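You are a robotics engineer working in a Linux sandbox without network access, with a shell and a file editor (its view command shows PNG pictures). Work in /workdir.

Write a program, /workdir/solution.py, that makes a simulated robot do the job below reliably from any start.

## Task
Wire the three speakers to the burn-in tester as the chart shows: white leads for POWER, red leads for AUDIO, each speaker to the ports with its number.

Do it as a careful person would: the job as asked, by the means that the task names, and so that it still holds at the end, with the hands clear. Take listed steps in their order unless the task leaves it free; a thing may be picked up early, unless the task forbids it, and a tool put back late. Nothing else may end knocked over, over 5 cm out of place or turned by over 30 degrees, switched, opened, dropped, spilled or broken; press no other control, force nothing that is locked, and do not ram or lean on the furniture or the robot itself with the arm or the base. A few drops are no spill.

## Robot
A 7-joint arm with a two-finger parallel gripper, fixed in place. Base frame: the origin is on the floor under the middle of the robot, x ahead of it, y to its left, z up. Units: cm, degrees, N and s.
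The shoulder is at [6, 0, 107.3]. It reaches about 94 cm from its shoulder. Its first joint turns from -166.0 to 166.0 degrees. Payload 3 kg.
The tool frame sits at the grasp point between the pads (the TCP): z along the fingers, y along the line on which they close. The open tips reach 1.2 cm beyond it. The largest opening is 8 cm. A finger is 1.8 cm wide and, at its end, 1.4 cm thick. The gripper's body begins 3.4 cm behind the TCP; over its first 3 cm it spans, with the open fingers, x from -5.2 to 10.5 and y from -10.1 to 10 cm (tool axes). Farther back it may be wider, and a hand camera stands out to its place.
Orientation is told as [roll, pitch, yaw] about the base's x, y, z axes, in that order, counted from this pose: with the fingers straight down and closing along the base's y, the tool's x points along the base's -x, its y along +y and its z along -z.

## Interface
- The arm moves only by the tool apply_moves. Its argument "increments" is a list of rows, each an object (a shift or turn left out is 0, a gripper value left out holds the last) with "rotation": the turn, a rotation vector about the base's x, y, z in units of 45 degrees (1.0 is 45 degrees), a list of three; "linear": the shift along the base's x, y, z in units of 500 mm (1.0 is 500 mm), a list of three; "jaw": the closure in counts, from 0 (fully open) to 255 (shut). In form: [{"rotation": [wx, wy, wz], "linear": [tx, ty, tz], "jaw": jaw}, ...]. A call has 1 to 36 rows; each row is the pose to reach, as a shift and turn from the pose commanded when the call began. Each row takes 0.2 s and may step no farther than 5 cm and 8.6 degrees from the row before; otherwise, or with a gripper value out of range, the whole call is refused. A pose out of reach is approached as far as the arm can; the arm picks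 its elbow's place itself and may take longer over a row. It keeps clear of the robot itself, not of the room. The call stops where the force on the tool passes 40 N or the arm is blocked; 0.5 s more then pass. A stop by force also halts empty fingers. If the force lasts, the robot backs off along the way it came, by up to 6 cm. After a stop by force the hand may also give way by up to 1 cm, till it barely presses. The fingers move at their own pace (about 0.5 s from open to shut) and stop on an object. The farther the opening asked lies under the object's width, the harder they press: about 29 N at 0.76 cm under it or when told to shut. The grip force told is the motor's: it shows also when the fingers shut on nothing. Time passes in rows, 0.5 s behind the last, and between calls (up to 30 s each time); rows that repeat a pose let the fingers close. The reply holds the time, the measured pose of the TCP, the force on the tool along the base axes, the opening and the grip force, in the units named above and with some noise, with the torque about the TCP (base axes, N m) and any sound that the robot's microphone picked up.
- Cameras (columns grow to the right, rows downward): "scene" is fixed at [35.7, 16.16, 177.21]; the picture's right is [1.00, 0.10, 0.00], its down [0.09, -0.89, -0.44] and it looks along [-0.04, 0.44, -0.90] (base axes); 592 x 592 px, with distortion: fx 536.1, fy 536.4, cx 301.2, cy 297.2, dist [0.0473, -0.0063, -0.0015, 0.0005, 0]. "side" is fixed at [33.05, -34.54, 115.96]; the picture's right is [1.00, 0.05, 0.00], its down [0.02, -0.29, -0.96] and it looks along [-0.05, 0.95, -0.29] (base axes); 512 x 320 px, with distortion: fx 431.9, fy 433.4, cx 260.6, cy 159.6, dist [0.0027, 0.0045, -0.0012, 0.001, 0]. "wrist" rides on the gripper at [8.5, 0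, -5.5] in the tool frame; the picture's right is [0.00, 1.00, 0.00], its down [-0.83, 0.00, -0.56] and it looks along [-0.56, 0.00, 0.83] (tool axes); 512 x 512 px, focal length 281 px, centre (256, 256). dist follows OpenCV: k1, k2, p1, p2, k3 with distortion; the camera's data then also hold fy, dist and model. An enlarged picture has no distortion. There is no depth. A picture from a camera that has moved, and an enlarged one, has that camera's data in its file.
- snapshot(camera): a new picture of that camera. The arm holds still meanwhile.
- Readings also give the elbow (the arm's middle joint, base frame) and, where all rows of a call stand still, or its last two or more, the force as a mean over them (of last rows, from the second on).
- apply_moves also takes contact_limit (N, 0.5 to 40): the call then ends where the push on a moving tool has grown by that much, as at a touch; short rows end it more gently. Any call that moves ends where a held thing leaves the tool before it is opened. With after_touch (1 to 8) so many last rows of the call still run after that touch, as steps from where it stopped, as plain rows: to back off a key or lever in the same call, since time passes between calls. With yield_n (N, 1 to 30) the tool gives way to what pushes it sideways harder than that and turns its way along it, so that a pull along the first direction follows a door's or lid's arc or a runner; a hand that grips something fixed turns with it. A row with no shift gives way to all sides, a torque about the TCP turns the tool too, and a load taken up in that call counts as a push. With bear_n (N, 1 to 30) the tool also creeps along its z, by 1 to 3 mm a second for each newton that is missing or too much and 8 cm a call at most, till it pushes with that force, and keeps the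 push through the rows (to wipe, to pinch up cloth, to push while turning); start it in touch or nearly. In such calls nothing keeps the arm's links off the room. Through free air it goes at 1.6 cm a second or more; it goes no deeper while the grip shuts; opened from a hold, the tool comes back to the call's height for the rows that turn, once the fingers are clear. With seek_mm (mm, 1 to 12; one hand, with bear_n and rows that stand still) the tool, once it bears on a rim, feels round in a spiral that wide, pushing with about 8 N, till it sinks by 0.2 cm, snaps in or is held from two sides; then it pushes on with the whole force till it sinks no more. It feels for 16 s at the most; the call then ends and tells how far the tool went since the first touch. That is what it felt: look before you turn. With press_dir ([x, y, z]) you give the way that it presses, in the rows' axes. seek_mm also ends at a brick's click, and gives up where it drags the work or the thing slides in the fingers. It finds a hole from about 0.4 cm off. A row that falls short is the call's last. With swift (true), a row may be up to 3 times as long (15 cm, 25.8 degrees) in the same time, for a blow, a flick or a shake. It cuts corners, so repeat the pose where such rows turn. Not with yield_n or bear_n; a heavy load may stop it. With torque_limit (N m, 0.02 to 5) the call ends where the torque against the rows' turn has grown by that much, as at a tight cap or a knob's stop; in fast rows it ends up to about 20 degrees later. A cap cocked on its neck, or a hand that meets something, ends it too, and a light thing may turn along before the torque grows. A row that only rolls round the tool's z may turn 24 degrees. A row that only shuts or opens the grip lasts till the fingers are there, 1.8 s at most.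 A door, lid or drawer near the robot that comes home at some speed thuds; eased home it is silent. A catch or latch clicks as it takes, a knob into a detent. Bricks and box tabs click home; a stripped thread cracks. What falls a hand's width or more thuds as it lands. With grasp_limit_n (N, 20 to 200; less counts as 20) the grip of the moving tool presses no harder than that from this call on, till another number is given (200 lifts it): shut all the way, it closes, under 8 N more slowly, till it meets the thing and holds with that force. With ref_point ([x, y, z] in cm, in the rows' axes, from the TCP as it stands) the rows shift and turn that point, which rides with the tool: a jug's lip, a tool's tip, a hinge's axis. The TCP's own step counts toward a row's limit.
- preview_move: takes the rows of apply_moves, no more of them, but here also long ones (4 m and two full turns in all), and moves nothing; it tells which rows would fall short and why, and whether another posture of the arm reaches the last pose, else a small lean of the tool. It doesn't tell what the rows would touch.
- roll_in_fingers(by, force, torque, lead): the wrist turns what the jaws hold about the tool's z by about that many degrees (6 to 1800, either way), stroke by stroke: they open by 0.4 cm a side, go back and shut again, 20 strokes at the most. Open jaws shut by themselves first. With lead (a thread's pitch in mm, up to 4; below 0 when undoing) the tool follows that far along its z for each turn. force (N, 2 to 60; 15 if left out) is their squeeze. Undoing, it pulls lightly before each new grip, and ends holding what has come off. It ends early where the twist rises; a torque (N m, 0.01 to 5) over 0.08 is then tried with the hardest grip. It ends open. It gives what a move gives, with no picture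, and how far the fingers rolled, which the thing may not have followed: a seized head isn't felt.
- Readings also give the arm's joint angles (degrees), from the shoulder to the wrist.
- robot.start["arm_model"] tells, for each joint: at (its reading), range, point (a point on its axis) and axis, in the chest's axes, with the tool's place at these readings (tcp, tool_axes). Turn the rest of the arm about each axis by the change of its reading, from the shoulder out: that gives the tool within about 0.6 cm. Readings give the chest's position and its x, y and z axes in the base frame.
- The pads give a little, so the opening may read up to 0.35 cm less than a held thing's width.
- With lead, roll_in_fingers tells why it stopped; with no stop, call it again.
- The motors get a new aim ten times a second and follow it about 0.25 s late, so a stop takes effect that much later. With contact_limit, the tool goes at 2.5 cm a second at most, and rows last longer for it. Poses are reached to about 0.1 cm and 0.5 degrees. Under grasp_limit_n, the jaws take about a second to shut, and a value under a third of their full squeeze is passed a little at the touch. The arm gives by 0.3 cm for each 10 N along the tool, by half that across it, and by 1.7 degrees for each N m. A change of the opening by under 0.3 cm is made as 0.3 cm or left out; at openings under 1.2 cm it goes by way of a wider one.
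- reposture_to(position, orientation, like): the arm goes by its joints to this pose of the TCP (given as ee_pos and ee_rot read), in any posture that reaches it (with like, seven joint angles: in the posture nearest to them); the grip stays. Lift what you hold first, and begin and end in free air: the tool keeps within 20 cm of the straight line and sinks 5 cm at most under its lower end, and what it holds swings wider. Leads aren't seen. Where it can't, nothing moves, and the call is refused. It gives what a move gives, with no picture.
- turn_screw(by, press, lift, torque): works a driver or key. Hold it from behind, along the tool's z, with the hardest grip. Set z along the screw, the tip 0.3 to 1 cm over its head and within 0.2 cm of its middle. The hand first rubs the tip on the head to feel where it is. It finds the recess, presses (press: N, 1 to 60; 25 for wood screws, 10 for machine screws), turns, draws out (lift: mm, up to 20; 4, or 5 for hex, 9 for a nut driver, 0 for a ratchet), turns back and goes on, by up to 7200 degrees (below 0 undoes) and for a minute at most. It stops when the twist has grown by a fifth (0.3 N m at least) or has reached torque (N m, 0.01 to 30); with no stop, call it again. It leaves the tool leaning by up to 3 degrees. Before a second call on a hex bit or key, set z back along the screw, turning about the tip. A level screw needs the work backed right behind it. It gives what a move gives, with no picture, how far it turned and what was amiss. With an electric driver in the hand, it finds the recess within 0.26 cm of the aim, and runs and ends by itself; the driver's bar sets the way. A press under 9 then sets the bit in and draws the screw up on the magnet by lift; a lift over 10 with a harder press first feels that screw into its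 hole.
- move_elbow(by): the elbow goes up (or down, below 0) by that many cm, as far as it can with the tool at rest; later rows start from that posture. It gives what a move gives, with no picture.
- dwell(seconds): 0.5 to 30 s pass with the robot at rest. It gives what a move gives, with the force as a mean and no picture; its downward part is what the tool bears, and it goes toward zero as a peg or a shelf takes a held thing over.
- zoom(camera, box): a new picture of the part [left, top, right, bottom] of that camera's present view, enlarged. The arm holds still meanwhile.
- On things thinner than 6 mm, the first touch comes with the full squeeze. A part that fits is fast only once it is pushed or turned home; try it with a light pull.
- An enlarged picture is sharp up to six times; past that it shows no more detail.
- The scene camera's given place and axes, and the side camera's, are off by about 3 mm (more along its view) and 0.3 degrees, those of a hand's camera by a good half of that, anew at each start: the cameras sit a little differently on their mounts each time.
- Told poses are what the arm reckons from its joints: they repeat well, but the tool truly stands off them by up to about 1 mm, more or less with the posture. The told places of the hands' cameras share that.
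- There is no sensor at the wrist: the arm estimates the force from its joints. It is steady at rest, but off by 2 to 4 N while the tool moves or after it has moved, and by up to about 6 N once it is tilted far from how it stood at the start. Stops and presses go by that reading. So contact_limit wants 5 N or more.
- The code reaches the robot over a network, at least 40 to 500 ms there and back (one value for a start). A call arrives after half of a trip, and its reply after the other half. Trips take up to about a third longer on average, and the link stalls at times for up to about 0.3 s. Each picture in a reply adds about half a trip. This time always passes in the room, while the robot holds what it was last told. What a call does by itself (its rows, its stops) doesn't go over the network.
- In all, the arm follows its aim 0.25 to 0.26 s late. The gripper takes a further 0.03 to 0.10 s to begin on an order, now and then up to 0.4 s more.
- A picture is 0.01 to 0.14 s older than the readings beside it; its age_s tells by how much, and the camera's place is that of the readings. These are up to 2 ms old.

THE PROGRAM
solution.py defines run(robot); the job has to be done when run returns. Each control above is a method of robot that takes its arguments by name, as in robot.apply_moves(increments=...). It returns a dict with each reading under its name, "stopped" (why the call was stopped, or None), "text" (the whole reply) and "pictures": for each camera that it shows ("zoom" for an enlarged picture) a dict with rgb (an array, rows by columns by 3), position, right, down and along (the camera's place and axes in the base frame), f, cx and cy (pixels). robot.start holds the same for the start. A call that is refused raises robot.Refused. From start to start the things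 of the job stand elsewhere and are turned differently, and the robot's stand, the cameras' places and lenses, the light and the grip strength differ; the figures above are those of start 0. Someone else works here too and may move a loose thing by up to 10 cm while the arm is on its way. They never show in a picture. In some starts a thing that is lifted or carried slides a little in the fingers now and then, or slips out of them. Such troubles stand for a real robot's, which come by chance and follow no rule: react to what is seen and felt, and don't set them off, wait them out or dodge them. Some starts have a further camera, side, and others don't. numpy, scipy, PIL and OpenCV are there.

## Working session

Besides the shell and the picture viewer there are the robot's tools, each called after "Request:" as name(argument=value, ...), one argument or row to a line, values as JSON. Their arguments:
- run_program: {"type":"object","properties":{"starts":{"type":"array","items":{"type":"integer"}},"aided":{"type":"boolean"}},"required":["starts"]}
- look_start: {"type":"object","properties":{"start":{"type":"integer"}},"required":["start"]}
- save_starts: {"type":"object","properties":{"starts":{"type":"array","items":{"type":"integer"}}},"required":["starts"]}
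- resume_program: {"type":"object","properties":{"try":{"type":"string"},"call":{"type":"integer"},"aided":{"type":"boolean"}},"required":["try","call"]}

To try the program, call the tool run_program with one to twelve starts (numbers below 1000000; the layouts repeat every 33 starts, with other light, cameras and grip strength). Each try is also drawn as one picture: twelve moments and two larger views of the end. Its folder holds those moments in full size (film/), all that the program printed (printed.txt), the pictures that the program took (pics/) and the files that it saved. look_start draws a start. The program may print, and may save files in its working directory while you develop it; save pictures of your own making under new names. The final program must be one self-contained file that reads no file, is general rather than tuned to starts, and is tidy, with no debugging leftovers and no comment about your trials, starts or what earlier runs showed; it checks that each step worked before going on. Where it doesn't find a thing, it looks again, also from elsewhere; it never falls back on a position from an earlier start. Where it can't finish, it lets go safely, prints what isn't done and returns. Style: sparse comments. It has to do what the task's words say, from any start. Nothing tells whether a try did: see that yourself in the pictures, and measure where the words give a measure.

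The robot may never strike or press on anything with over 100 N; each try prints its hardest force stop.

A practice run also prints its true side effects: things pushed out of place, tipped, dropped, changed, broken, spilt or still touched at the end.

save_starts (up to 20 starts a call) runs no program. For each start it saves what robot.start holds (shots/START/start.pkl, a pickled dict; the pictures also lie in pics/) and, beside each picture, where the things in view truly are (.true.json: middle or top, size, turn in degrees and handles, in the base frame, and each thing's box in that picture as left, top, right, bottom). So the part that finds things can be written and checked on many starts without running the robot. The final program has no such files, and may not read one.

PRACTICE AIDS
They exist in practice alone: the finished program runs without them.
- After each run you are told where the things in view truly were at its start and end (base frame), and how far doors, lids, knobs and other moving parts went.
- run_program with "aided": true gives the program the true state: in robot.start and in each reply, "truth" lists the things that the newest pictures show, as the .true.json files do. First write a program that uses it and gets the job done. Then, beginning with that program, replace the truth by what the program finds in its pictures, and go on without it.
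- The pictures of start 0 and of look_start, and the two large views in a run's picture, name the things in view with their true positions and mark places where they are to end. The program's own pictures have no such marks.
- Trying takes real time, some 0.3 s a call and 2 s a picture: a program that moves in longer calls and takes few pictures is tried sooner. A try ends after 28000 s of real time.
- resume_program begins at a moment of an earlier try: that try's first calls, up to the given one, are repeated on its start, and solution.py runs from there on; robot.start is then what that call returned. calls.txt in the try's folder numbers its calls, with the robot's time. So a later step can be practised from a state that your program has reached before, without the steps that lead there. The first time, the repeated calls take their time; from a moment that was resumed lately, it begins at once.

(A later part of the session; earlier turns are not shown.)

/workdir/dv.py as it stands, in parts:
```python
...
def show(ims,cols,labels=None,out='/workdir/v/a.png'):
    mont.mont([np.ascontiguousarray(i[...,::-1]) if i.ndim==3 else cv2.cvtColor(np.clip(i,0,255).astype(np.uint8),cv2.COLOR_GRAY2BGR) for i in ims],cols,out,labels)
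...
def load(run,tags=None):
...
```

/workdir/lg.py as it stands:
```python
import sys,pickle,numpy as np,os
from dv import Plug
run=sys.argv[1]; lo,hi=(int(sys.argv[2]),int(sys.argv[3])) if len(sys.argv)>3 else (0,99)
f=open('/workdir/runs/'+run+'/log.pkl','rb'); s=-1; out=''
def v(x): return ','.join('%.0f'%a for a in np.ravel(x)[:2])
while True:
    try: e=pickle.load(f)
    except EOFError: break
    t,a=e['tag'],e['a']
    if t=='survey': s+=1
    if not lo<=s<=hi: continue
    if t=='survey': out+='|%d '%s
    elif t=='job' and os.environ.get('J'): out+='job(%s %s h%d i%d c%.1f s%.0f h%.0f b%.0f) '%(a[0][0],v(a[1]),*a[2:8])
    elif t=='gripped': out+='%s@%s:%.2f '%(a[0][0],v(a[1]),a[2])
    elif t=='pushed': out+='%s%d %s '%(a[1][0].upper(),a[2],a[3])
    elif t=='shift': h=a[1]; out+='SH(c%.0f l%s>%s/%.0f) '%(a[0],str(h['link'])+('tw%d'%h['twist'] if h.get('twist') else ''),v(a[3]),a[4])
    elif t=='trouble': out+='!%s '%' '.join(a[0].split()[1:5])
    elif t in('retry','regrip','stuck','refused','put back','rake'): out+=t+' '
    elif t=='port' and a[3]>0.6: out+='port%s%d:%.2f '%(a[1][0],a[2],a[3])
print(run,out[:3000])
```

```bash
cd /workdir && cat src/30_tester.py src/40_leads.py
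```

```text
# ---------------------------------------------------------------- the tester
# Its frame: x to the right along its face, y into it, z up from the mat.

BUTTONS, BUTTON_SPAN = vec(-1.7, 2.6, 15.3), 22.4


def find_buttons(view, level):
    """The tester's origin and yaw from the speakers' row of three orange buttons at about this level, or None."""
    hsv = cv2.cvtColor(view.rgb, cv2.COLOR_RGB2HSV)
    _, _, stats, centres = cv2.connectedComponentsWithStats(cv2.inRange(hsv, (8, 140, 110), (19, 255, 255)))
    blobs = [i for i in np.argsort(-stats[:, 4])[:25] if i and stats[i, 4] > 8]
    best = None
    for a, b, c in itertools.permutations([view.hit(centres[i], 2, level) for i in blobs], 3):
        span, right = np.linalg.norm(a - c), unit(c - a)
        miss = abs(span - BUTTON_SPAN) / 2 + np.linalg.norm(a + c - 2 * b)
        inward = np.cross(Z, right)
        if miss < 2.5 and (best is None or miss < best[0]) and inward @ b > 0:
            middle = view.p + (b - view.p) * BUTTON_SPAN / span
            best = miss, middle - np.c_[right, inward, Z] @ BUTTONS, np.degrees(np.arctan2(right[1], right[0]))
    return best and best[1:]


HOLE = {"wide": (1.3, 0.55), "slim": (0.95, 0.38), "red": (0.45, 0.45)}
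LOW, HIGH = 3.1, 9.9
TESTER_PORTS = [("wide", vec(x, 0, LOW)) for x in (-13.1, -8.5, -3.9)] + [("red", vec(x, 0, LOW)) for x in (3.9, 8.5, 13.1)]
GROUPS = {"white": (0, 1, 2), "red": (5, 4, 3)}  # the ports in the order in which they are filled
SPEAKERS = (-11.2, 0.0, 11.2)
TESTER_OUTLINE = np.array([(s * x, y, z) for s in (1, -1) for x, y, z in
                           ((17.2, 0, 0), (19.7, 4, 0), (17.2, 0, 6), (16.5, 0, 17), (17, 14, 17))])


def plug_kind(side, index):
    return "red" if index in GROUPS["red"] else "wide" if side == "tester" else "slim"


def port_place(side, index):
    kind, place = TESTER_PORTS[index]
    return place if side == "tester" else vec(SPEAKERS[index % 3] + (1.9 if kind == "red" else -1.9), 0, HIGH)


def find_hole(view, kind, guess, reach):
    """The middle of a port on the face's plane near the guess, and how well it matches."""
    step, rim = 0.02, 0.06
    half = vec(*HOLE[kind]) / 2 + rim
    span = np.round((half + 0.14) / step) * step
    xz = np.abs(grid(0 * X, X, Z, (-span[0], span[0]), (-span[1], span[1]), step)[..., ::2])
    outside = np.linalg.norm(xz, axis=2) - half[0] if kind == "red" else (xz - half).max(2)
    pattern = np.clip(outside / 0.04 + 0.5, 0, 1).astype(np.float32)
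    wide = span + reach
    red = view.sample(grid(guess, X, Z, (-wide[0], wide[0]), (-wide[1], wide[1]), step))[..., 0].astype(np.float32)
    label = np.percentile(red, 75)
    _, score, _, at = cv2.minMaxLoc(cv2.matchTemplate(np.clip(red, 0.6 * label, 0.92 * label), pattern, cv2.TM_CCOEFF_NORMED))
    return guess + vec(at[0] * step - reach, 0, at[1] * step - reach), score


def gap_shade(view, kind, port):
    """Seen from above: the darkest line where a plug meets its port, against the label. The hole's rim shows if it is not home."""
    half = HOLE[kind][0] / 2
    red = view.sample(grid(port, X, Z, (-half, half), (-0.3, 1.0), 0.02))[..., 0].mean(1)
    return red[:40].min() / np.median(red[-12:])


def fit_tester(views):
    """Shift and yaw of the tester against the working frame, from its six ports."""
    sights = []
    for view, (kind, port) in itertools.product(views, TESTER_PORTS):
        if view.shows(port, 45):
            place, score = find_hole(view, kind, port, 1.0)
            if score > 0.75:
                sights.append((view, port, view.pixel(place)))
    if len({port[0] for _, port, _ in sights}) < 4:
        raise Trouble("the tester's ports are not in sight")
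    fit = least_squares(lambda x: np.concatenate([v.pixel(x[:3] + turn(2, x[3]) @ port) - uv for v, port, uv in sights]),
                        np.zeros(4), loss="soft_l1")
    return fit.x[:3], fit.x[3], np.median(np.abs(fit.fun))


# ---------------------------------------------------------------- seeing the leads

BODY, NECK, CABLE = 2.6, 1.0, 26.0
WIDTH = {"wide": 1.6, "slim": 1.2, "red": 1.04, "on edge": 0.9}
THICK = {"wide": 0.9, "slim": 0.8, "red": 1.04}
TIP = {"wide": 0.9, "slim": 0.65, "red": 1.4, "on edge": 0.8}
COLOUR = {"wide": "white", "slim": "white", "red": "red", "on edge": "white"}
GRIPPED = {"wide": 1.52, "slim": 1.15, "red": 0.87}


def blur(image, sigma):
    return cv2.GaussianBlur(image.astype(np.float32), (0, 0), sigma)


def ramp(value, zero, one):
    return np.clip((value - zero) / (one - zero), 0, 1).astype(np.float32)


def disc(radius):
    return cv2.getStructuringElement(cv2.MORPH_ELLIPSE, (2 * int(radius) + 1,) * 2)


def direction(heading):
    a = np.radians(heading)
    return np.stack([-np.sin(a), np.cos(a)], -1)


def heading_of(d):
    return np.degrees(np.arctan2(-d[..., 0], d[..., 1]))


def placed(at, heading, local):
    """Points given as (ahead, to the left) of poses on the mat."""
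    d = direction(heading)[..., None, :]
    return np.asarray(at)[..., None, :] + local[:, :1] * d + local[:, 1:] * d[..., ::-1] * vec(-1, 1)


def raised(xy, z):
    return np.concatenate([xy, np.full(np.shape(xy)[:-1] + (1,), z)], -1)


def resample(line, step):
    along = np.r_[0, np.cumsum(np.linalg.norm(np.diff(line, axis=0), axis=1))]
    marks = np.arange(0, along[-1], step)
    return np.c_[np.interp(marks, along, line[:, 0]), np.interp(marks, along, line[:, 1])]


def patch(along, across):
    return np.array(list(itertools.product(along, across)), float)


class Plug:
    """A plug on the mat; at is the middle of its body."""

    def __init__(self, kind, at, heading, score=0.0):
        self.kind, self.at, self.heading, self.score = kind, np.asarray(at, float), float(wrap(heading)), score

    def point(self, forward):
        return self.at + forward * direction(self.heading)

    def local(self, points):
        """Points on the mat as (ahead, to the left) of the plug."""
        return (points - self.at) @ np.c_[direction(self.heading), direction(self.heading + 90)]

    def same_as(self, other, distance, angle):
        return np.linalg.norm(self.at - other.at) < distance and abs(wrap(self.heading - other.heading)) < angle


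class Map:
    """Pictures from one place, laid out on the mat, with how white and how red each spot is."""

    def __init__(self, views, span_x, span_y, step, mat_edge=None, level=0.45):
        self.corner, self.step, self.eye, self.level = vec(span_x[0], span_y[0]), step, views[0].p, level
        points = grid(level * Z, X, Y, span_x, span_y, step)
        self.x, self.y = points[..., 0], points[..., 1]
        self.rgb, mat = np.zeros(points.shape, np.float32), np.ones(points.shape, np.float32)
        self.seen = np.zeros(self.x.shape, bool)
        for view in views:
            rgb, inside = view.sample(points).astype(np.float32), view.shows(points, 1)
            self.rgb[inside], mat[inside] = rgb[inside], self.mat_colour(rgb, inside)[inside]
            self.seen |= inside
        r, g, b = blur(self.rgb, 0.04 / step).transpose(2, 0, 1) + 1
        self.bare = (r / b < 1.3 * mat[..., 0] / mat[..., 2]) & self.seen
        self.mat_edge = self.find_edges() if mat_edge is None else mat_edge
        self.shade = {"white": (g / mat[..., 1] - 1) / (np.minimum(2.0, 250 / mat[..., 1]) - 1), "red": (r - g) / mat[..., 1]}
        self.shade["white"] *= ramp(r / b, 0.6, 0.8)
        rim = self.y[:, 0] < self.mat_edge[1] + 0.1
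        if rim.any():
            usual = np.median(b[rim & (self.y[:, 0] > self.mat_edge[1] - 1.6)], axis=0) if (rim & (self.y[:, 0] > self.mat_edge[1] - 1.6)).any() else b[0]
            usual = ndimage.median_filter(usual, int(7 / step), mode="mirror")
            self.shade["white"][rim] = (b[rim] - usual) / np.maximum(np.minimum(0.3 * usual, 252 - usual), 12)
        self.ink = {"white": ramp(self.shade["white"], 0.2, 0.7), "red": ramp((r - g) / (r + g), 0.12, 0.4)}
        away = (abs(self.x) < 17.2) & (self.y > 0)
        if self.eye[2] > 25:
            outline = cv2.convexHull(self.cell(self.seen_at(TESTER_OUTLINE)).astype(np.int32))
            away |= cv2.fillConvexPoly(np.zeros(self.x.shape, np.uint8), outline, 1) > 0
        away |= ~self.seen | (self.x < self.mat_edge[0] + 0.15) | (self.y < self.mat_edge[1] - 1.9)
        solid = ~self.bare & ~away & (self.y > self.mat_edge[1])
        self.solid = cv2.morphologyEx(solid.astype(np.uint8), cv2.MORPH_OPEN, disc(2.0 / step))
        away |= cv2.dilate(self.solid, np.ones((int(0.9 / step),) * 2, np.uint8)) > 0
        for colour in self.ink:
            self.ink[colour][away] = 0
            self.shade[colour] = np.where(away, 0, np.maximum(self.shade[colour], 0)).astype(np.float32)
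        self.hidden = away.astype(np.float32)
        self.leads = np.maximum(self.ink["white"], self.ink["red"])

    def mat_colour(self, rgb, inside):
        """The colour of the bare mat about each spot."""
        blue = (inside & (rgb[..., 2] > 1.4 * rgb[..., 0]) & (rgb[..., 2] > 50)).astype(np.float32)
        size = np.maximum((vec(*blue.shape[::-1]) * self.step * 2).astype(int), 2)
        weight, total = (blur(cv2.resize(a, size, interpolation=cv2.INTER_AREA), 4) for a in (blue, rgb * blue[..., None]))
        mean = (rgb * blue[..., None]).sum((0, 1)) / max(blue.sum(), 1) + 1
        return cv2.resize(((total + 1e-3 * mean) / (weight[..., None] + 1e-3)).astype(np.float32), blue.shape[::-1])

    def find_edges(self):
        rows = self.bare[:, (self.x[0] > -30) & (self.x[0] < 40)].mean(1) > 0.3
        cols = self.bare[(self.y[:, 0] > -20) & (self.y[:, 0] < 0)].mean(0) > 0.3
        return vec(self.x[0, cols.argmax()], self.y[rows.argmax(), 0])

    def seen_at(self, points):
        """Where points in space show in the map."""
        return (self.eye + (points - self.eye) * (self.eye[2] - self.level) / (self.eye[2] - points[..., 2:]))[..., :2]

    def cell(self, xy):
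        return (xy - self.corner) / self.step

    def read(self, image, xy):
        c = self.cell(xy)
        return ndimage.map_coordinates(image, [c[..., 1], c[..., 0]], order=1, mode="constant")

    def plug_score(self, kind, at, heading):
        ink, half, tip = self.ink[COLOUR[kind]], WIDTH[kind] / 2, BODY / 2 + TIP[kind]

        def mean(along, across):
            return self.read(ink, placed(at, heading, patch(along, across))).mean(-1)
        length = np.linspace(-1.05, 1.05, 5)
        flanks = np.stack([mean(length, [s * (half + 0.3)]) for s in (1, -1)])
        shoulders = np.stack([mean([-2.0, -2.4], [s * max(half - 0.1, 0.55)]) for s in (1, -1)])
        beyond = mean([1.75, 2.2] if kind == "red" else [tip + 0.35, tip + 0.8], [-0.25, 0, 0.25])
        return (mean(length, [0.14 - half, half - 0.14]) + 0.5 * mean(length, [0]) + 0.5 * mean([-1.7, -2.1, -2.5, -2.9], [0]) - 1
                - 0.3 * flanks.min(0) - 0.2 * flanks.mean(0) - 0.2 * shoulders.min(0) - 0.1 * shoulders.mean(0) - 0.35 * beyond
                - 0.12 * (kind == "on edge"))

    def polish(self, kind, at, heading):
        moves = np.array(list(itertools.product((0, -1, 1), repeat=3)))
        for size in (0.2, 0.2, 0.1, 0.1, 0.05):
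            ats, headings = at + size * moves[:, :2], heading + 25 * size * moves[:, 2]
            scores = self.plug_score(kind, ats, headings)
            near = np.exp((scores - scores.max()) / 0.02)
            at, heading = near @ ats / near.sum(), near @ headings / near.sum()
        return Plug(kind, at, heading, float(self.plug_score(kind, at[None], vec(heading))[0]))

    def plugs(self, kinds):
        """The plugs of these kinds, all of one colour, the clearest first."""
        every = max(1, int(round(0.24 / self.step)))
        thick = blur(self.ink[COLOUR[kinds[0]]], 0.3 / self.step)[::every, ::every] > 0.66
        ats = np.c_[self.x[::every, ::every][thick], self.y[::every, ::every][thick]]
        headings, found = np.arange(0, 360, 12.0), []
        for kind in kinds if len(ats) else ():
            scores = self.plug_score(kind, ats[:, None], headings[None])
            for _ in range(14):
                i, j = np.unravel_index(scores.argmax(), scores.shape)
                if scores[i, j] < 0.35:
                    break
                found.append(self.polish(kind, ats[i], headings[j]))
                scores[np.linalg.norm(ats - ats[i], axis=1) < 0.9] = 0
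        kept = []
        for plug in sorted(found, key=lambda p: -p.score):
            axis = placed(plug.at, plug.heading, patch([-1, 0, 1], [0]))
            if plug.score > 0.5 and all(cKDTree(placed(k.at, k.heading, patch(np.linspace(-1.5, 1.3, 8), [0]))).query(axis)[0].min() > 0.7 for k in kept):
                kept.append(plug)
        return kept

    def breadth(self, plug):
        across = np.arange(-1.1, 1.11, 0.05)
        cuts = self.read(self.shade["white"], placed(plug.at, plug.heading, patch(np.linspace(-0.8, 0.8, 7), across)))
        cuts = cuts.reshape(7, -1)
        return float(np.median(ramp(cuts / max(np.percentile(cuts, 75), 0.1), 0.6, 0.9).sum(1)) * 0.05)

    def trace(self, colour, start, heading, ends):
        """Follows a cable for its whole length; gives its best course and the best one to each of the plugs."""
        pace, bends = 0.5, vec(0, -6, 6, -13, 13, -22, 22, -34, 34)
        cover = np.maximum(self.ink[colour], np.maximum(0.75 * self.leads, 0.7 * self.hidden))
        fan = patch([0], [-0.3, -0.15, 0, 0.15, 0.3])
        at = np.repeat(placed(start, heading, fan), 5, 0)
        way = heading + np.tile(vec(-24, -12, 0, 12, 24), 5)
        cost, history, arrivals = np.zeros(25), [(at, None)], {}

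        def course(n, i):
            points = []
            for places, parents in history[n::-1]:
                points.append(places[i])
                i = i if parents is None else parents[i]
            return np.array(points[::-1])
        for n in range(1, int((CABLE + 3.5) / pace)):
            parent = np.repeat(np.arange(len(at)), len(bends))
            bend = np.tile(bends, len(at))
            way = way[parent] + bend
            at = at[parent] + pace * direction(way)
            middle, left, right = self.read(self.shade[colour], placed(at, way, patch([0], [0, 0.26, -0.26]))).T
            ridge = ramp((middle - np.maximum(left, right)) / np.maximum(middle, 0.3), -0.15, 0.25)
            gap = 1 - self.read(cover, placed(at, way, patch([-0.25, 0], [0]))).mean(1)
            cost = cost[parent] + 2.5 * gap + 0.25 * (1 - ridge) + (bend / 20) ** 2
            order = np.argsort(cost)
            order = order[cost[order] < cost[order[0]] + 12]
            key = np.round(np.c_[at / 0.18, way % 360 / 11]).astype(np.int64)[order] @ [10 ** 6, 10 ** 2, 1]
            keep = order[np.sort(np.unique(key, return_index=True)[1])[:400]]
            at, way, cost = at[keep], way[keep], cost[keep]
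            history.append((at, parent[keep]))
            if n == int(CABLE / pace):
                loose_end = course(n, 0)
            for j, plug in enumerate(ends if n * pace > CABLE - 3.5 else ()):
                forward, aside = (vec(-BODY / 2 - NECK, 0) - plug.local(at)).T
                length = n * pace + forward
                total = (cost * CABLE / (n * pace) + (np.maximum(abs(length - CABLE) - 0.6, 0) / 0.6) ** 2 + (aside / 0.3) ** 2
                         + (wrap(way - plug.heading) / 35) ** 2 + 99 * (abs(forward) > 0.3))
                i = total.argmin()
                if total[i] < min(30, arrivals.get(j, (30,))[0]):
                    arrivals[j] = total[i], course(n, i), length[i]
        return loose_end, arrivals


def front_edge(view, plug):
    """How far the front of a plug's body lies ahead of where it was thought to be."""
    ahead, left = (np.r_[direction(plug.heading + a), 0] for a in (0, 90))
    top = np.r_[plug.point(BODY / 2), THICK[plug.kind] - 0.03]
    strip = view.sample(grid(top, left, ahead, (-0.16, 0.16), (-1.0, 1.0), 0.02)).mean(1)
    tone = strip[:, 0] - strip[:, 1] if plug.kind == "red" else strip.sum(1)
    drop = -ndimage.gaussian_filter1d(tone, 1.5, order=1)
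    first = np.argmax(drop > 0.4 * drop.max())
    return (first + drop[first:first + 6].argmax()) * 0.02 - 1.0


class End:
    """A free plug with its cable; the other end is in this port of the tester, or is the mate lying on the mat."""

    def __init__(self, colour, plug, cable, port=None, mate=None, margin=0.0):
        self.colour, self.plug, self.port, self.mate = colour, plug, port, mate
        self.line = np.array(([plug.at] if plug else []) + list(cable) + ([mate.at] if mate else []))
        self.margin, self.sure = margin, margin > 4
        self.loose = self.sure and port is None
        self.over = []  # the leads that cross this one, and how surely they lie on top

    def same_lead(self, other):
        return other is self or self.mate is not None and other.plug is self.mate

    def burden(self):
        """What speaks against lifting this lead: loose ones on top of it would be carried off."""
        return sum(surely * (3 if other.port is not None else 14) for other, surely in self.over)


def crossings(a, b):
    a = resample(a, 0.1)
    apart = cKDTree(resample(b, 0.1)).query(a)[0]
    labels, count = ndimage.label(apart < 0.4)
    closest = [i for i, in ndimage.minimum_position(apart, labels, range(1, count + 1))] if count else []
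    return [a[i] for i in closest if apart[i] < 0.1]


def dimming(view, end, other, at):
    """How much darker a cable is right beside another one, as it is where it passes under that one."""
    line = resample(end.line, 0.04)
    across = direction(heading_of(np.gradient(ndimage.gaussian_filter1d(line, 4, axis=0, mode="nearest"), axis=0)) + 90)
    apart = np.where(np.linalg.norm(line - at, axis=1) < 3, cKDTree(resample(other.line, 0.04)).query(line)[0], 9)
    cuts = raised(line[:, None] + across[:, None] * np.linspace(-0.08, 0.08, 5)[:, None], 0.45)
    tone = view.sample(cuts)[..., 0 if end.colour == "red" else 2].max(1) + 1.0
    beside = tone[(apart > 0.15) & (apart < 0.45)]
    return 1 - np.percentile(beside, 25) / np.percentile(tone[apart < 1.2], 75) if len(beside) else 0.0


def find_ends(survey, colour, ports, loose, plugged, last_seen):
    """Pairs the plugs of one colour with the ports in use, and so many loose leads' plugs with each other."""
    seated = cKDTree(np.array([survey.seen_at(port - d * Y) for port in plugged for d in np.arange(0, 3, 0.3)] + [(99, 99)]))
    plugs = [plug for plug in survey.plugs(["wide", "slim", "on edge"] if colour == "white" else ["red"])
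             if seated.query(plug.at)[0] > 0.9][:len(ports) + 2 * loose + 2]
    slimness = [ramp(survey.breadth(p), 1.55, 1.2) if colour == "white" else 0.0 for p in plugs]
    roots = [(survey.seen_at(TESTER_PORTS[i][1] - (BODY + NECK) * Y), 180.0) for i in ports]
    roots += [(p.point(-BODY / 2 - NECK), p.heading + 180) for p in plugs]
    traces = [survey.trace(colour, at, heading, plugs) for at, heading in roots]
    first = len(ports)

    def link(a, b):
        tries = [traces[a][1].get(b - first)] + [traces[b][1].get(a - first)] * (a >= first)
        cost = min([t[0] for t in tries if t], default=99)
        if colour == "white":
            cost += 4 * (1 - (slimness[b - first] if a < first else abs(slimness[a - first] - slimness[b - first])))
        before = last_seen.get(ports[a]) if a < first else None
        if before and before.same_as(plugs[b - first], 0.8, 12):
            cost = min(cost, 20) - 6
        return cost

    def pairings(rest, spare):
        if not rest:
            yield 0.0, {}
            return
        a = rest[0]
        for cost, pairs in pairings(rest[1:], spare):
            yield cost + (20 if a < first else 3 + 10 * ramp(plugs[a - first].score, 0.5, 0.9)), pairs
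        for b in rest[1:]:
            if b >= first and (a < first or spare) and link(a, b) < 30:
                for cost, pairs in pairings([n for n in rest[1:] if n != b], spare - (a >= first)):
                    yield cost + link(a, b), {a: b, b: a, **pairs}
    ranked = sorted(pairings(list(range(len(roots))), loose), key=lambda t: t[0])
    best, pairs = ranked[0]
    ends = []
    for a, plug in enumerate(plugs, first):
        b = pairs.get(a)
        margin = min([c for c, other in ranked if min(other.get(a, first), first) != min(pairs.get(a, first), first)] + [best + 30]) - best
        if b is None:
            if plug.score > 0.8:
                plug.kind = plug.kind if colour == "red" else "slim" if slimness[a - first] > 0.5 else "wide"
                ends.append(End(colour, plug, traces[a][0], margin=margin * (loose > 0 and all(p in pairs for p in range(first)))))
            continue
        if a - first in traces[b][1]:
            cable = traces[b][1][a - first][1][::-1]
        else:
            cable = traces[a][0] if b < first else traces[a][1][b - first][1]
        if colour == "white":
            plug.kind = "slim" if b < first or survey.breadth(plug) < survey.breadth(plugs[b - first]) else "wide"
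        ends.append(End(colour, plug, cable, ports[b] if b < first else None, None if b < first else plugs[b - first], margin))
    return ends + [End(colour, None, traces[a][0][::-1], ports[a]) for a in range(first) if a not in pairs]
```

```bash
cd /workdir && ls; ls -d */ | head -30; cat lg.sh lgs.sh sv2.py mkres.py res.py | head -120
```

```text
base.py
build.sh
cross.pkl
dbg.py
dev.py
dv.py
e1.py
e10.py
e11.py
e12.py
e13.py
e14.py
e15.py
e16.py
e2.py
e3.py
e4.py
e5.py
e6.py
e7.py
e8.py
e9.py
ed.py
exp.py
frames.pkl
keep_015.py
kin.py
lay.py
lg.py
lg.sh
lgs.sh
m1.py
m2.py
m3.py
m4.py
mkres.py
mont.py
ov.py
p1.py
p2.py
p3.py
p4.py
p5.py
pf.sh
pics
pp.py
pq.py
res.py
runs
shots
solution.py
src
start0
sv.py
sv2.py
sv3.py
t1.py
t10.py
t11.py
t12.py
t13.py
t14.py
t15.py
t16.py
t17.py
t18.py
t19.py
t2.py
t20.py
t21.py
t22.py
t23.py
t24.py
t25.py
t26.py
t3.py
t4.py
t5.py
t6.py
t7.py
t8.py
t9.py
v
w32.pkl
x1.py
x2.py
x3.py
x4.py
x5.py
x6.py
x7.py
pics/
runs/
shots/
src/
start0/
v/
#!/bin/sh
python3 /workdir/lg.py "$@"
#!/bin/sh
for d in /workdir/runs/$1_start*; do ./lg.sh $(basename $d) | sed -E 's/\|[0-9]+ [rws]@[-0-9,]+:[0-9.]+ ([TS][0-9]) home /\1 /g; s/c@[-0-9,]+:[0-9.]+ //g'; done
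from dv import *
ims=[];lab=[]
for a in sys.argv[1:]:
    run,idx=a.split(':'); L=load(run,['survey'])
    for i in eval('[%s]'%idx):
        ims.append(drawmap(Map(L[i]['a'][2],(-42,50),(-29,10),0.08,L[i]['mat_edge']),L[i]['a'][1],0.42)); lab.append(run[9:]+':%d'%i)
show(ims,3,lab)
# usage: mkres.py RUN survey_index  -> writes res.py (state literals), prints the call to resume at
import sys,re
from dv import *
run,i=sys.argv[1],int(sys.argv[2]); L=load(run,['survey','calibrated']); cal=L[0]; e=L[1+i]
st=pickle.load(open('shots/%d/start.pkl'%(int(run.split('start')[1])%33),'rb'))
t=[float(re.match(r'\d+ t(\d+)',l).group(1)) for l in open('runs/%s/log.txt'%run) if l.startswith('%d t'%e['n']) and ' survey' in l][0]
calls=[l.split() for l in open('runs/%s/calls.txt'%run)]
c=[x for x in calls if float(x[1])<=t+0.5 and x[3]=='reposture_to'][-1]; print('resume at',c,'t',t)
S=dict(origin=e['origin'].tolist(),axes=e['axes'].tolist(),done={k:sorted(v) for k,v in e['done'].items()},mat=e['mat_edge'].tolist(),shift=cal['a'][0].tolist(),
       model={k:np.array(v).tolist() for k,v in st['arm_model'].items() if k in('point','range')})
open('res.py','w').write('''
S=%r
class Fake:
    def __init__(s,robot): s.r=robot; s.start=dict(robot.start,arm_model=S['model'],pictures=robot.snapshot(camera='wrist')['pictures'])
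    def __getattr__(s,k): return getattr(s.r,k)
def resumed(robot):
    w=_W[0]=Wiring(Fake(robot)); a=w.arm; a.origin,a.axes,a.mount_shift=np.array(S['origin']),np.array(S['axes']),np.array(S['shift']); a.read(a.reply)
    w.done={k:set(v) for k,v in S['done'].items()}; w.mat_edge=np.array(S['mat']); w.find_tester=w.calibrate=lambda:None
    return w
def run(robot):
    w=resumed(robot); w.ROUNDS=globals().get('NR',20)
    try: w.work(); print('DONE',sum(map(len,w.done.values())))
    except Exception:
        import traceback; print(traceback.format_exc()[-600:])
'''%S)

S={'origin': [28.594478402217653, 55.35096800276326, 73.93128982937345], 'axes': [[0.7044091061916022, 0.7097942033535833, 0.0], [-0.7097942033535833, 0.7044091061916021, 0.0], [0.0, 0.0, 1.0]], 'done': {'tester': [0, 1, 2, 3, 4, 5], 'speaker': [0,1,2,3,4,5]}, 'mat': [-37.600000000000094, -24.440000000000097], 'shift': [0.05699968148638916, 0.27558796806155317, 0.13406446669462121], 'model': {'range': [[-164.0, 164.0], [-99.0, 99.0], [-164.0, 164.0], [6.0, 174.0], [-164.0, 164.0], [-33.0, 179.0], [-209.0, 119.0]], 'point': [[6.0, 0.0, 0.0], [6.0, 0.0, 0.0], [-0.03, -7.81, 30.02], [4.68, -1.55, 32.6], [28.24, 29.64, 28.69], [28.24, 29.64, 28.69], [33.57, 36.64, 17.99]]}}
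class Fake:
    def __init__(s,robot): s.r=robot; s.start=dict(robot.start,arm_model=S['model'],pictures=robot.snapshot(camera='wrist')['pictures'])
    def __getattr__(s,k): return getattr(s.r,k)
def resumed(robot):
    w=_W[0]=Wiring(Fake(robot)); a=w.arm; a.origin,a.axes,a.mount_shift=np.array(S['origin']),np.array(S['axes']),np.array(S['shift']); a.read(a.reply)
    w.done={k:set(v) for k,v in S['done'].items()}; w.mat_edge=np.array(S['mat']); w.find_tester=w.calibrate=lambda:None
    return w
def run(robot):
    w=resumed(robot); w.ROUNDS=globals().get('NR',20)
    try: w.work(); print('DONE',sum(map(len,w.done.values())))
    except Exception:
        import traceback; print(traceback.format_exc()[-600:])
```

```bash
cd /workdir && ./lg.sh 050_start246 | cut -c1-6000; python3 sv2.py 050_start246:9,10,11,12,13,14,15,16,17
```

```text
050_start246 |0 SH(c8 l4>30,-13/-90) c@21,1:0.26 |1 r@29,-13:0.85 T5 home |2 w@-33,-17:1.52 T0 home |3 SH(c5 l0>30,-9/-90) c@23,-9:0.88 |4 r@29,-10:0.90 T4 home |5 w@-34,-24:1.52 T1 home |6 w@-34,-9:1.52 T2 home |7 r@8,-16:0.85 T3 home |8 s@-26,-19:1.18 S1 home |9 s@-21,-22:1.17 S2 home |10 s@-33,-14:1.17 S0 home |11 SH(c5 l4>25,-13/-82) c@17,-21:0.29 |12 r@24,-13:0.87 S3 home |13 SH(c8 l0>32,-11/-68) c@30,-18:0.88 |14 SH(c11 l0>20,-19/-40) c@30,-15:0.90 |15 SH(c5 l0>22,-12/-40) c@21,-19:0.90 |16 SH(c4 l0>27,-15/-82) c@23,-14:0.91 |17 SH(c18 l0>28,-8/-40) c@27,-16:0.90 |18 SH(c14 l0>31,-6/-68) c@28,-13:0.88 |19 SH(c19 l0>26,-17/-54) !fingers came down on |20 SH(c19 l0>26,-17/-54) !fingers came down on |21 SH(c22 l0>26,-17/-54) !fingers came down on |22 SH(c19 l0>23,-17/-68) !arm did not get |23 SH(c22 l0>23,-17/-68) c@30,-8:0.91 |24 SH(c10 l6>-3,-19/40) c@23,-18:0.29 |25 SH(c2 l4>-3,-20/96) c@1,-21:0.29 |26 SH(c6 l0>2,-19/40) c@-2,-23:0.87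 |27 SH(c6 l0>-6,-17/68) c@2,-18:0.91 |28 r@-6,-17:0.94 put back !plug has shifted in |29 r@-7,-22:0.94 put back !plug has shifted in |30 r@-11,-17:0.92 retry retry retry retry retry retry retry S4 blocked put back !plug did not snap |31 r@-7,-22:0.88 regrip S4 lost !plug did not snap |32 SH(c17 l0>24,-19/-40) c@15,-24:0.88 |33 SH(c22 l0>30,-15/-96) c@22,-18:0.88 |34 SH(c23 l0>31,-1/-40) c@27,-15:0.88 |35 SH(c17 l0>27,-12/-40) c@29,-3:0.88 |36 SH(c21 l0>31,-10/-82) c@27,-12:0.88 |37 SH(c20 l0>26,-19/-68) c@29,-11:0.88 |38 SH(c18 l0>22,-12/-40) c@26,-19:0.88 |39 SH(c10 l0>20,-19/-40) c@22,-12:0.90 |40 SH(c13 l6>0,-19/68) c@14,-21:0.31 |41 SH(c11 l4>-7,-17/96) c@4,-22:0.30 |42 r@-7,-17:0.87 regrip S5 home |43 SH(c6 l8>-9,-19/96) c@1,-12:0.31 |44 r@-2,-18:0.91 retry regrip S4 lost !plug did not snap |45 SH(c14 l14>31,-10/-82) c@8,-12:0.29 !arm did not get |46 SH(c15 l5>-3,-19/40) c@6,-11:0.00 !fingers missed the lead |47 SH(c5 l4>-3,-19/40) c@5,-10:0.00 !fingers missed the lead |48 SH(c9 l5>-3,-19/40) c@5,-11:0.00 !fingers missed the lead |49 SH(c10 l8>-6,-17/68) c@7,-13:0.30 |50 r@3,-22:0.91 retry regrip S4 lost !plug did not snap |51 SH(c23 l10>-8,-14/68) c@4,-11:0.29 !arm did not get |52 SH(c3 l4>-3,-19/40) c@1,-17:0.31 |53 r@-3,-20:0.92 retry retry retry retry retry retry retry S4 blocked put back !plug did not snap |54 r@-6,-21:0.88 retry retry retry retry retry retry retry S4 blocked put back !plug did not snap |55 SH(c8 l4>-6,-22/96) c@0,-21:0.31 |56 r@-5,-22:0.88 retry retry retry retry retry retry retry S4 blocked put back !plug did not snap |57 r@-4,-15:0.91 retry regrip S4 lost !plug did not snap |58 SH(c21 l10>-5,-12/40) c@2,-12:0.27 !arm did not get |59 SH(c12 l10>23,-14/-54) c@5,-16:0.27 |60 SH(c4 l4>20,-19/-40) c@17,-21:0.29 |61 r@22,-21:1.29 !fingers did not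 close |62 r@22,-21:0.88 put back !plug has shifted in |63 r@27,-15:0.88 retry regrip S4 lost !plug did not snap |64 |65 stuck 
```

View /workdir/v/a.png

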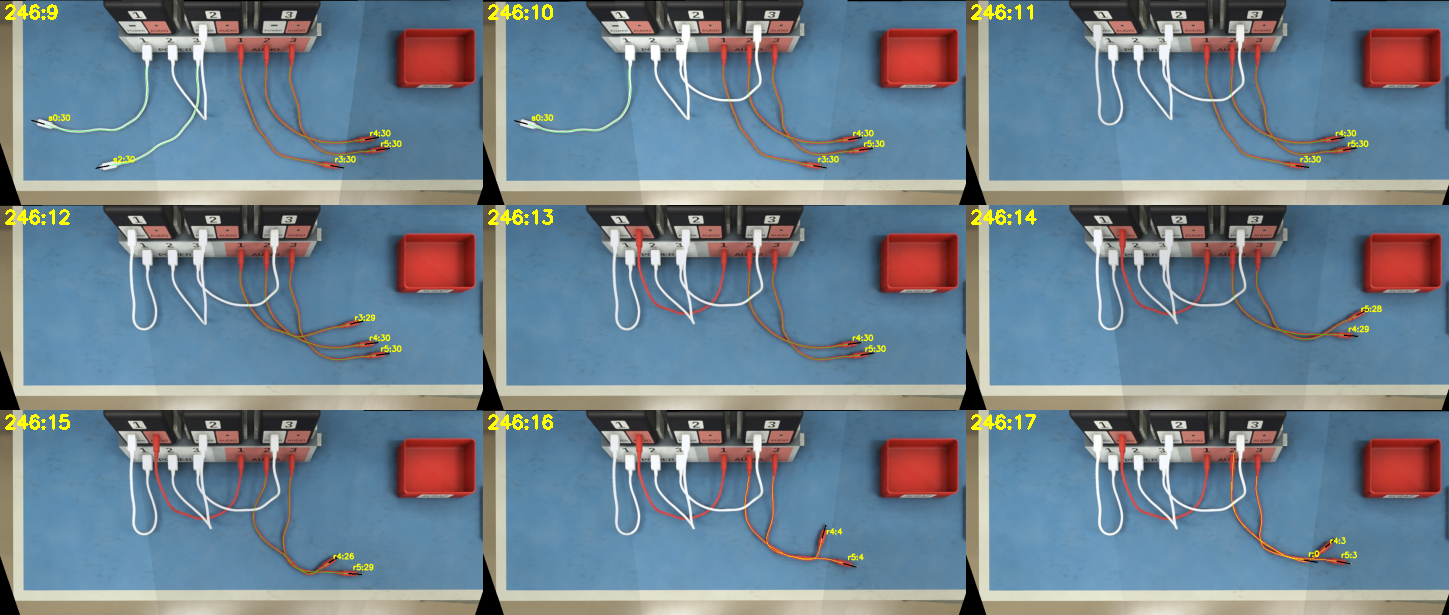

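```bash
cd /workdir && python3 sv2.py 050_start246:0,1,2,3,4,5,6,7,8; grep -n -A8 "survey" runs/050_start246/log.txt | sed -n '/s@\|r4@/p' | head -5; awk '/ survey /{n++} n>=12 && n<=15' runs/050_start246/log.txt | grep -E "survey|job|shift|crossing" | cut -c1-220
```

```text
4:3 t18 survey w@[-35.  -9.]:30 w@[-34. -17.]:30 s@[ -5. -12.]:30 s@[ -4. -18.]:30 s@[ -5. -21.]:30 w@[-36. -24.]:30 r@[23. -9.]:30 r@[25.  2.]:30 r@[-5. -4.]:30 r@[  7. -16.]:30 r@[ 37. -19.]:30 r@[-8. -9.]:30
16:15 t52 survey w@[-36. -24.]:30 w@[-35.  -9.]:30 w@[-34. -17.]:30 s@[ -5. -12.]:30 s@[ -5. -21.]:30 s@[ -4. -18.]:30 r@[23. -9.]:30 r@[  7. -16.]:30 r@[  2. -11.]:30 r@[ 37. -19.]:30 r@[ 30. -13.]:30 r@[-8. -9.]:30
52:51 t108 survey w@[-35.  -9.]:30 w@[-34. -17.]:30 s@[ -5. -12.]:30 s@[ -4. -18.]:30 s@[ -5. -21.]:30 w@[-36. -24.]:30 r5@[ 34. -13.]:30 r@[23. -9.]:30 r@[  7. -16.]:30 r@[ 37. -19.]:30 r@[-8. -9.]:30
80:79 t153 survey w@[-36. -24.]:30 w@[-36.  -9.]:16 s@[ -5. -21.]:30 s@[ -5. -12.]:30 s0@[-34. -14.]:16 r5@[ 34. -13.]:30 r@[23. -9.]:30 r@[  7. -16.]:30 r@[ 37. -19.]:30 r@[-8. -9.]:30
92:91 t188 survey w@[-36. -24.]:30 w@[-35.  -9.]:21 s@[ -5. -12.]:30 s0@[-33. -14.]:21 s@[ -5. -21.]:30 r@[  7. -16.]:30 r@[ 30. -10.]:30 r@[ -0. -11.]:30 r5@[ 28. -18.]:29 r@[ 37. -19.]:30
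292 t576 survey r3@[ 21. -21.]:30 r5@[ 30. -19.]:30 r4@[ 28. -17.]:30
293 t576 crossing [ 16.53 -16.21] 1.54
294 t576 job red [ 20.83 -21.48] -99 3 0.75 20.90 1.00 0
295 t576 job red [ 29.88 -18.53] -82 5 1.02 12.10 3.30 3.0
296 t576 job red [ 27.56 -16.52] -82 4 0.97 7.50 2.10 0.0
297 t576 shift 5.32 {'cost': np.float64(0.98), 'link': 4, 'at': array([ 16.89, -20.78]), 'course': np.float64(259.0000000000001), 'flip': 180, 'lean': 0, 'gap': np.float64(1.5), 'twist': 0.0} [ 20.64 -13.15   1.2 ] [ 24.
300 t611 survey r3@[ 25. -13.]:29 r4@[ 28. -17.]:30 r5@[ 30. -19.]:30
301 t611 crossing [ 13.73 -14.82] -0.79
302 t611 crossing [ 15.77 -14.99] -2.16
303 t611 crossing [ 16.58 -16.15] -0.96
304 t611 job red [ 24.75 -12.67] -77 3 0.00 2.90 -10 0.3
305 t611 job red [ 27.59 -16.51] -83 4 0.91 7.60 -10 2.8
306 t611 job red [ 29.76 -18.56] -83 5 1.10 13.40 -10 5.9
330 t660 survey r5@[ 30. -19.]:30 r4@[ 28. -17.]:30
331 t660 crossing [ 16.46 -16.1 ] 1.34
332 t660 job red [ 29.93 -18.52] -82 5 1.04 12.20 3.30 3.0
333 t660 job red [ 27.56 -16.51] -83 4 0.94 7.60 2.10 0.0
334 t660 shift 8.32 {'cost': np.float64(2.1429081632653064), 'link': 0, 'at': array([ 29.93, -18.52]), 'course': np.float64(231.49223375075707), 'flip': 180, 'lean': 0, 'gap': np.float64(5.04), 'twist': 0.0} [ 31.74 -11.
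336 t696 survey r5@[ 32. -11.]:28 r4@[ 30. -15.]:29
337 t696 crossing [ 26.18 -14.62] -2.88
338 t696 crossing [ 18.47 -14.06] 1.18
339 t696 job red [ 32.45 -10.96] -62 5 0.00 7.60 -10 3.0
340 t696 job red [ 30.07 -14.82] -94 4 0.70 10.00 -10 3.0
341 t696 shift 10.60 {'cost': np.float64(2.8929081632653064), 'link': 0, 'at': array([ 30.07, -14.82]), 'course': np.float64(218.93410424914782), 'flip': 180, 'lean': 15, 'gap': np.float64(5.04), 'twist': 0.0} [ 19.56 -1
```

View /workdir/v/a.png

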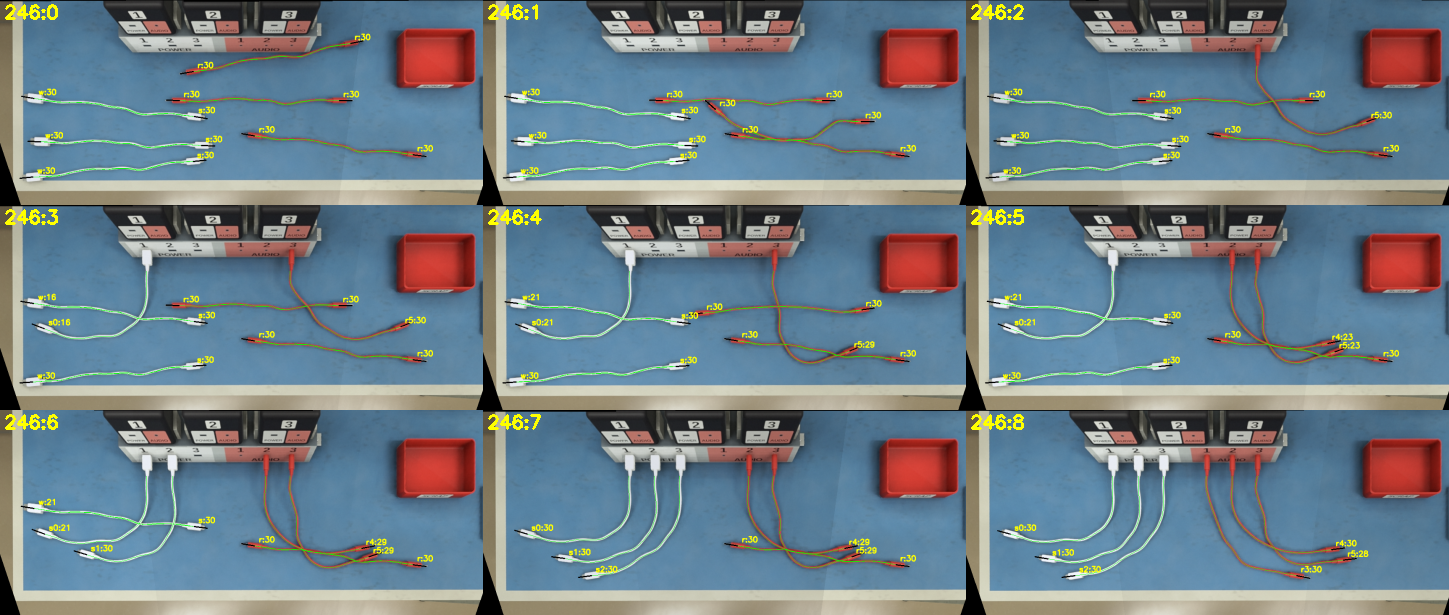

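```bash
cd /workdir && python3 sv2.py 050_start246:28,30,31,42,43,44,50,53,57; awk '/ survey /{n++} n==45' runs/050_start246/log.txt | cut -c1-200 | head -70
```

```text
715 t1898 survey r4@[ -2. -18.]:27
716 t1898 job red [ -2.45 -17.79] 41 4 0.00 1.20 -10 0
717 t1904 close (array([-0.23,  0.1 ]), 1)
718 t1912 gripped red [ -2.   -18.35   1.37] 0.91
719 t1912 carry False False
720 t1914 held red speaker
721 t1914 inhand red 0.13 None
722 t1916 hole [ 0.    0.   -0.02] 0.97
723 t1920 push [-0.02  0.01  0.01] [0.28 0.42 0.8 ] 0.91 False None
724 t1921 push [ 0.01  0.16 -0.03] [-0.14  0.42  0.6 ] 0.91 False None
725 t1922 push [ 0.03  0.28 -0.03] [-1.2   0.35  0.5 ] 0.91 False None
726 t1923 push [-0.01  0.28 -0.03] [ 0.43 -6.36  1.5 ] 0.91 False None
727 t1924 push [-0.02  0.28 -0.02] [  1.14 -10.46   2.  ] 0.91 False None
728 t1925 push [-0.03  0.29 -0.02] [  1.72 -14.56   2.5 ] 0.91 False None
729 t1926 push [-0.03  0.3   0.  ] [  1.86 -18.24   1.  ] 0.91 False None
730 t1928 retry
731 t1931 push [-0.01 -0.06 -0.02] [-0.42 -0.    0.2 ] 0.91 False None
732 t1932 push [ 0.01  0.04 -0.01] [-0.64 -0.21 -0.1 ] 0.91 False None
733 t1933 push [ 0.05  0.2  -0.01] [-0.99 -0.   -0.2 ] 0.91 False None
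734 t1934 push [0.05 0.35 0.02] [-0.35 -2.76  1.2 ] 0.91 False None
735 t1936 push [-0.04  0.5   0.19] [-0.21 -3.89  3.6 ] 0.91 False None
736 t1937 push [0.01 0.54 0.18] [ 0.72 -6.79  3.3 ] 0.91 False None
737 t1938 push [0.01 0.57 0.16] [-0.27 -9.62  2.5 ] 0.91 False None
738 t1939 push [-0.04  0.65  0.14] [  0.51 -14.35   3.2 ] 0.91 False None
739 t1940 push [-0.04  0.69  0.12] [  0.66 -16.62   3.2 ] 0.91 False None
740 t1941 push [-0.04  0.69  0.12] [  2.5  -20.86   2.2 ] 0.91 False None
741 t1942 push [-0.04  0.7   0.12] [  2.93 -24.82   2.6 ] 0.91 False None
742 t1943 push [-0.04  0.71  0.12] [  2.72 -28.     0.6 ] 0.91 False None
743 t1944 push [-0.04  0.71  0.13] [  2.66 -31.32   1.3 ] 0.91 False None
744 t1945 push [-0.03  1.22  0.15] [ -0.47 -22.27   0.2 ] 0.92 False None
745 t1946 push [-0.03  1.22  0.15] [  0.46 -25.46   0.4 ] 0.91 False None
746 t1948 push [-0.04  1.23  0.16] [  0.81 -29.49   0.9 ] 0.91 False None
747 t1949 push [-0.04  1.34  0.15] [  0.75 -31.11   1.2 ] 0.91 False None
748 t1950 push [-0.05  1.51  0.14] [  2.02 -30.83   1.3 ] 0.91 False None
749 t1951 push [-0.04  1.59  0.15] [  0.82 -31.18  -0.4 ] 0.91 False None
750 t1952 push [-0.03  1.8   0.12] [  1.6  -31.53   1.4 ] 0.91 False None
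751 t1958 regrip 0.00
752 t1958 pushed red speaker 4 lost
753 t1959 trouble the plug did not snap in None
```

View /workdir/v/a.png

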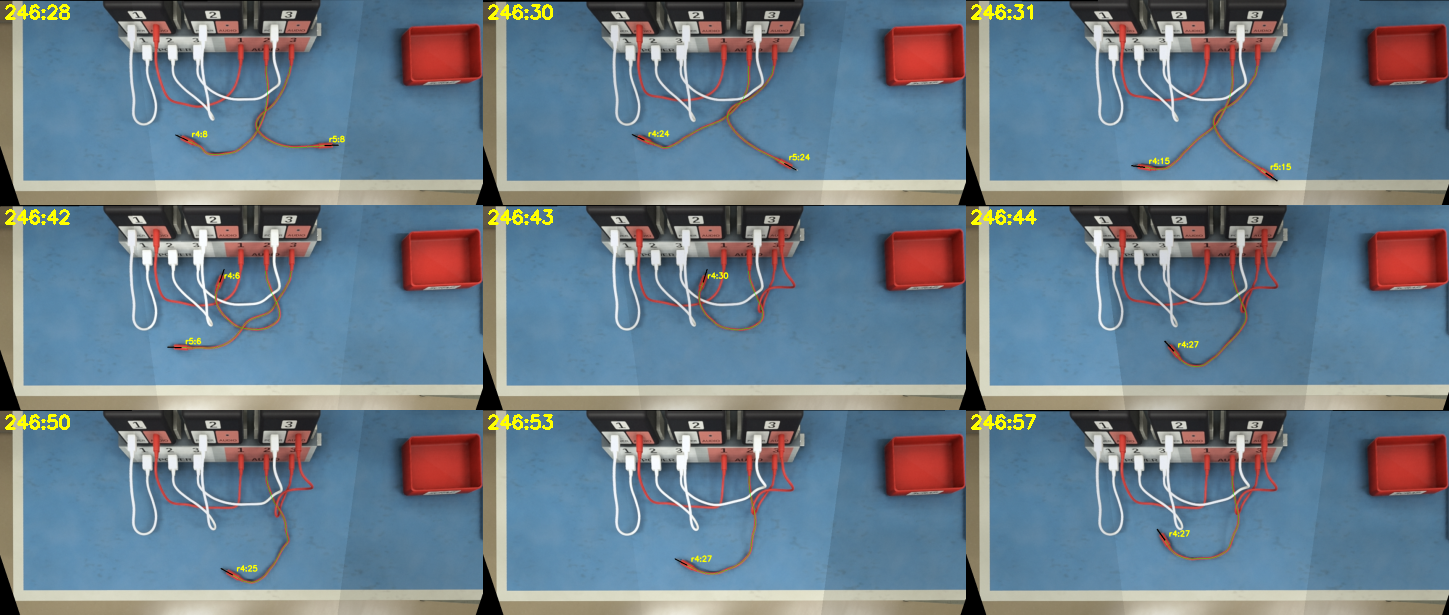

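```bash
cd /workdir && cat dv.py | head -60; cat > /tmp/h.py <<'E'
from dv import *
run=sys.argv[1]
L=load(run,['held','hole','regrip'])
ims=[];lab=[]
for e in L:
    if int(sys.argv[2])<=e['n']<=int(sys.argv[3]):
        v=e['a'][0]; ims.append(cv2.resize(v.rgb,(300,300))); lab.append('%d %s'%(e['n'],e['tag']))
show(ims[:24],6,lab[:24])
E
PYTHONPATH=. python3 /tmp/h.py 050_start246 440 1000; grep -E "inhand" runs/050_start246/log.txt | tail -16
```

```text
import pickle,glob,sys,json,os,time,mont
for _f in sorted(glob.glob('/workdir/src/*.py')): exec(compile(open(_f).read(),_f,'exec'))
np.set_printoptions(precision=2,suppress=True,linewidth=200)
def asview(d):
    v=View.__new__(View); v.__dict__.update(d); return v
def loadlog(run):
    o,M,log=pickle.load(open(run+'/log.pkl','rb'))
    return o,M,[(l[0],asview(l[1]))+l[2:] if isinstance(l[1],dict) and 'rgb' in l[1] else l for l in log]
def show(ims,cols,labels=None,out='/workdir/v/a.png'):
    mont.mont([np.ascontiguousarray(i[...,::-1]) if i.ndim==3 else cv2.cvtColor(np.clip(i,0,255).astype(np.uint8),cv2.COLOR_GRAY2BGR) for i in ims],cols,out,labels)
def _rv(x):
    if isinstance(x,dict) and x.get('_view'):
        d=dict(x); d['rgb']=cv2.imdecode(d['rgb'],1); return asview(d)
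    if isinstance(x,list): return [_rv(v) for v in x]
    return x
def load(run,tags=None):
    if not run.startswith('runs'): run='runs/'+run
    out=[]
    with open('/workdir/'+run+'/log.pkl','rb') as f:
        while True:
            try: e=pickle.load(f)
            except EOFError: break
            if tags is None or e['tag'] in tags: e['a']=_rv(e['a']); out.append(e)
    return out
def asplug(d): return d and Plug(d['kind'],d['at'],d['heading'],d['score'])
def surveys(run):
    for e in load(run,['survey']):
        yield e, Map(e['a'][2],(-42,50),(-29,10),0.08,e['mat_edge'])
def drawmap(m,ends,scale=0.7):
    im=np.clip(m.rgb,0,255).astype(np.uint8).copy()
    for d in ends:
        d=d if isinstance(d,dict) else dict(vars(d),plug=d.plug and vars(d.plug))
        col=(0,255,0) if d['margin']>4 else (255,255,0)
        cv2.polylines(im,[(m.cell(np.array(d.get('line',d.get('cable'))))).astype(np.int32)],False,col,1)
        if d['plug']:
            p=asplug(d['plug']); c=m.cell(p.at).astype(int); t=m.cell(p.point(2.5)).astype(int)
            cv2.line(im,tuple(map(int,c)),tuple(map(int,t)),(0,0,0),2)
    im=im[::-1].copy()
    for d in ends:
        d=d if isinstance(d,dict) else dict(vars(d),plug=d.plug and vars(d.plug))
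        if d['plug']:
            c=m.cell(d['plug']['at']).astype(int); cv2.putText(im,'%s%s:%.0f'%(d['plug']['kind'][0],'' if d['port'] is None else d['port'],d['margin']),(int(c[0])+10,int(im.shape[0]-c[1])-10),0,0.6,(255,255,0),2)
    return cv2.resize(im,None,fx=scale,fy=scale,interpolation=cv2.INTER_AREA)
171 t343 inhand wide 0.10 0.11
197 t418 inhand red 0.06 None
229 t468 inhand slim 0.05 0.11
255 t512 inhand slim 0.08 None
278 t553 inhand slim 0.07 None
311 t630 inhand red 0.05 None
460 t1246 inhand red 0.23 None
527 t1366 inhand red 0.02 None
673 t1814 inhand red 0.00 None
721 t1914 inhand red 0.13 None
805 t2123 inhand red 0.01 None
860 t2251 inhand red 0.26 None
937 t2377 inhand red 0.32 None
1016 t2527 inhand red 0.31 None
1085 t2641 inhand red 0.06 None
1170 t2868 inhand red 0.05 NoneTraceback (most recent call last):
  File "/tmp/h.py", line 1, in <module>
    from dv import *
  File "/workdir/dv.py", line 1, in <module>
    import pickle,glob,sys,json,os,time,mont
  File "/workdir/mont.py", line 1, in <module>
    import sys,cv2,numpy as np
ModuleNotFoundError: No module named 'cv2'
```

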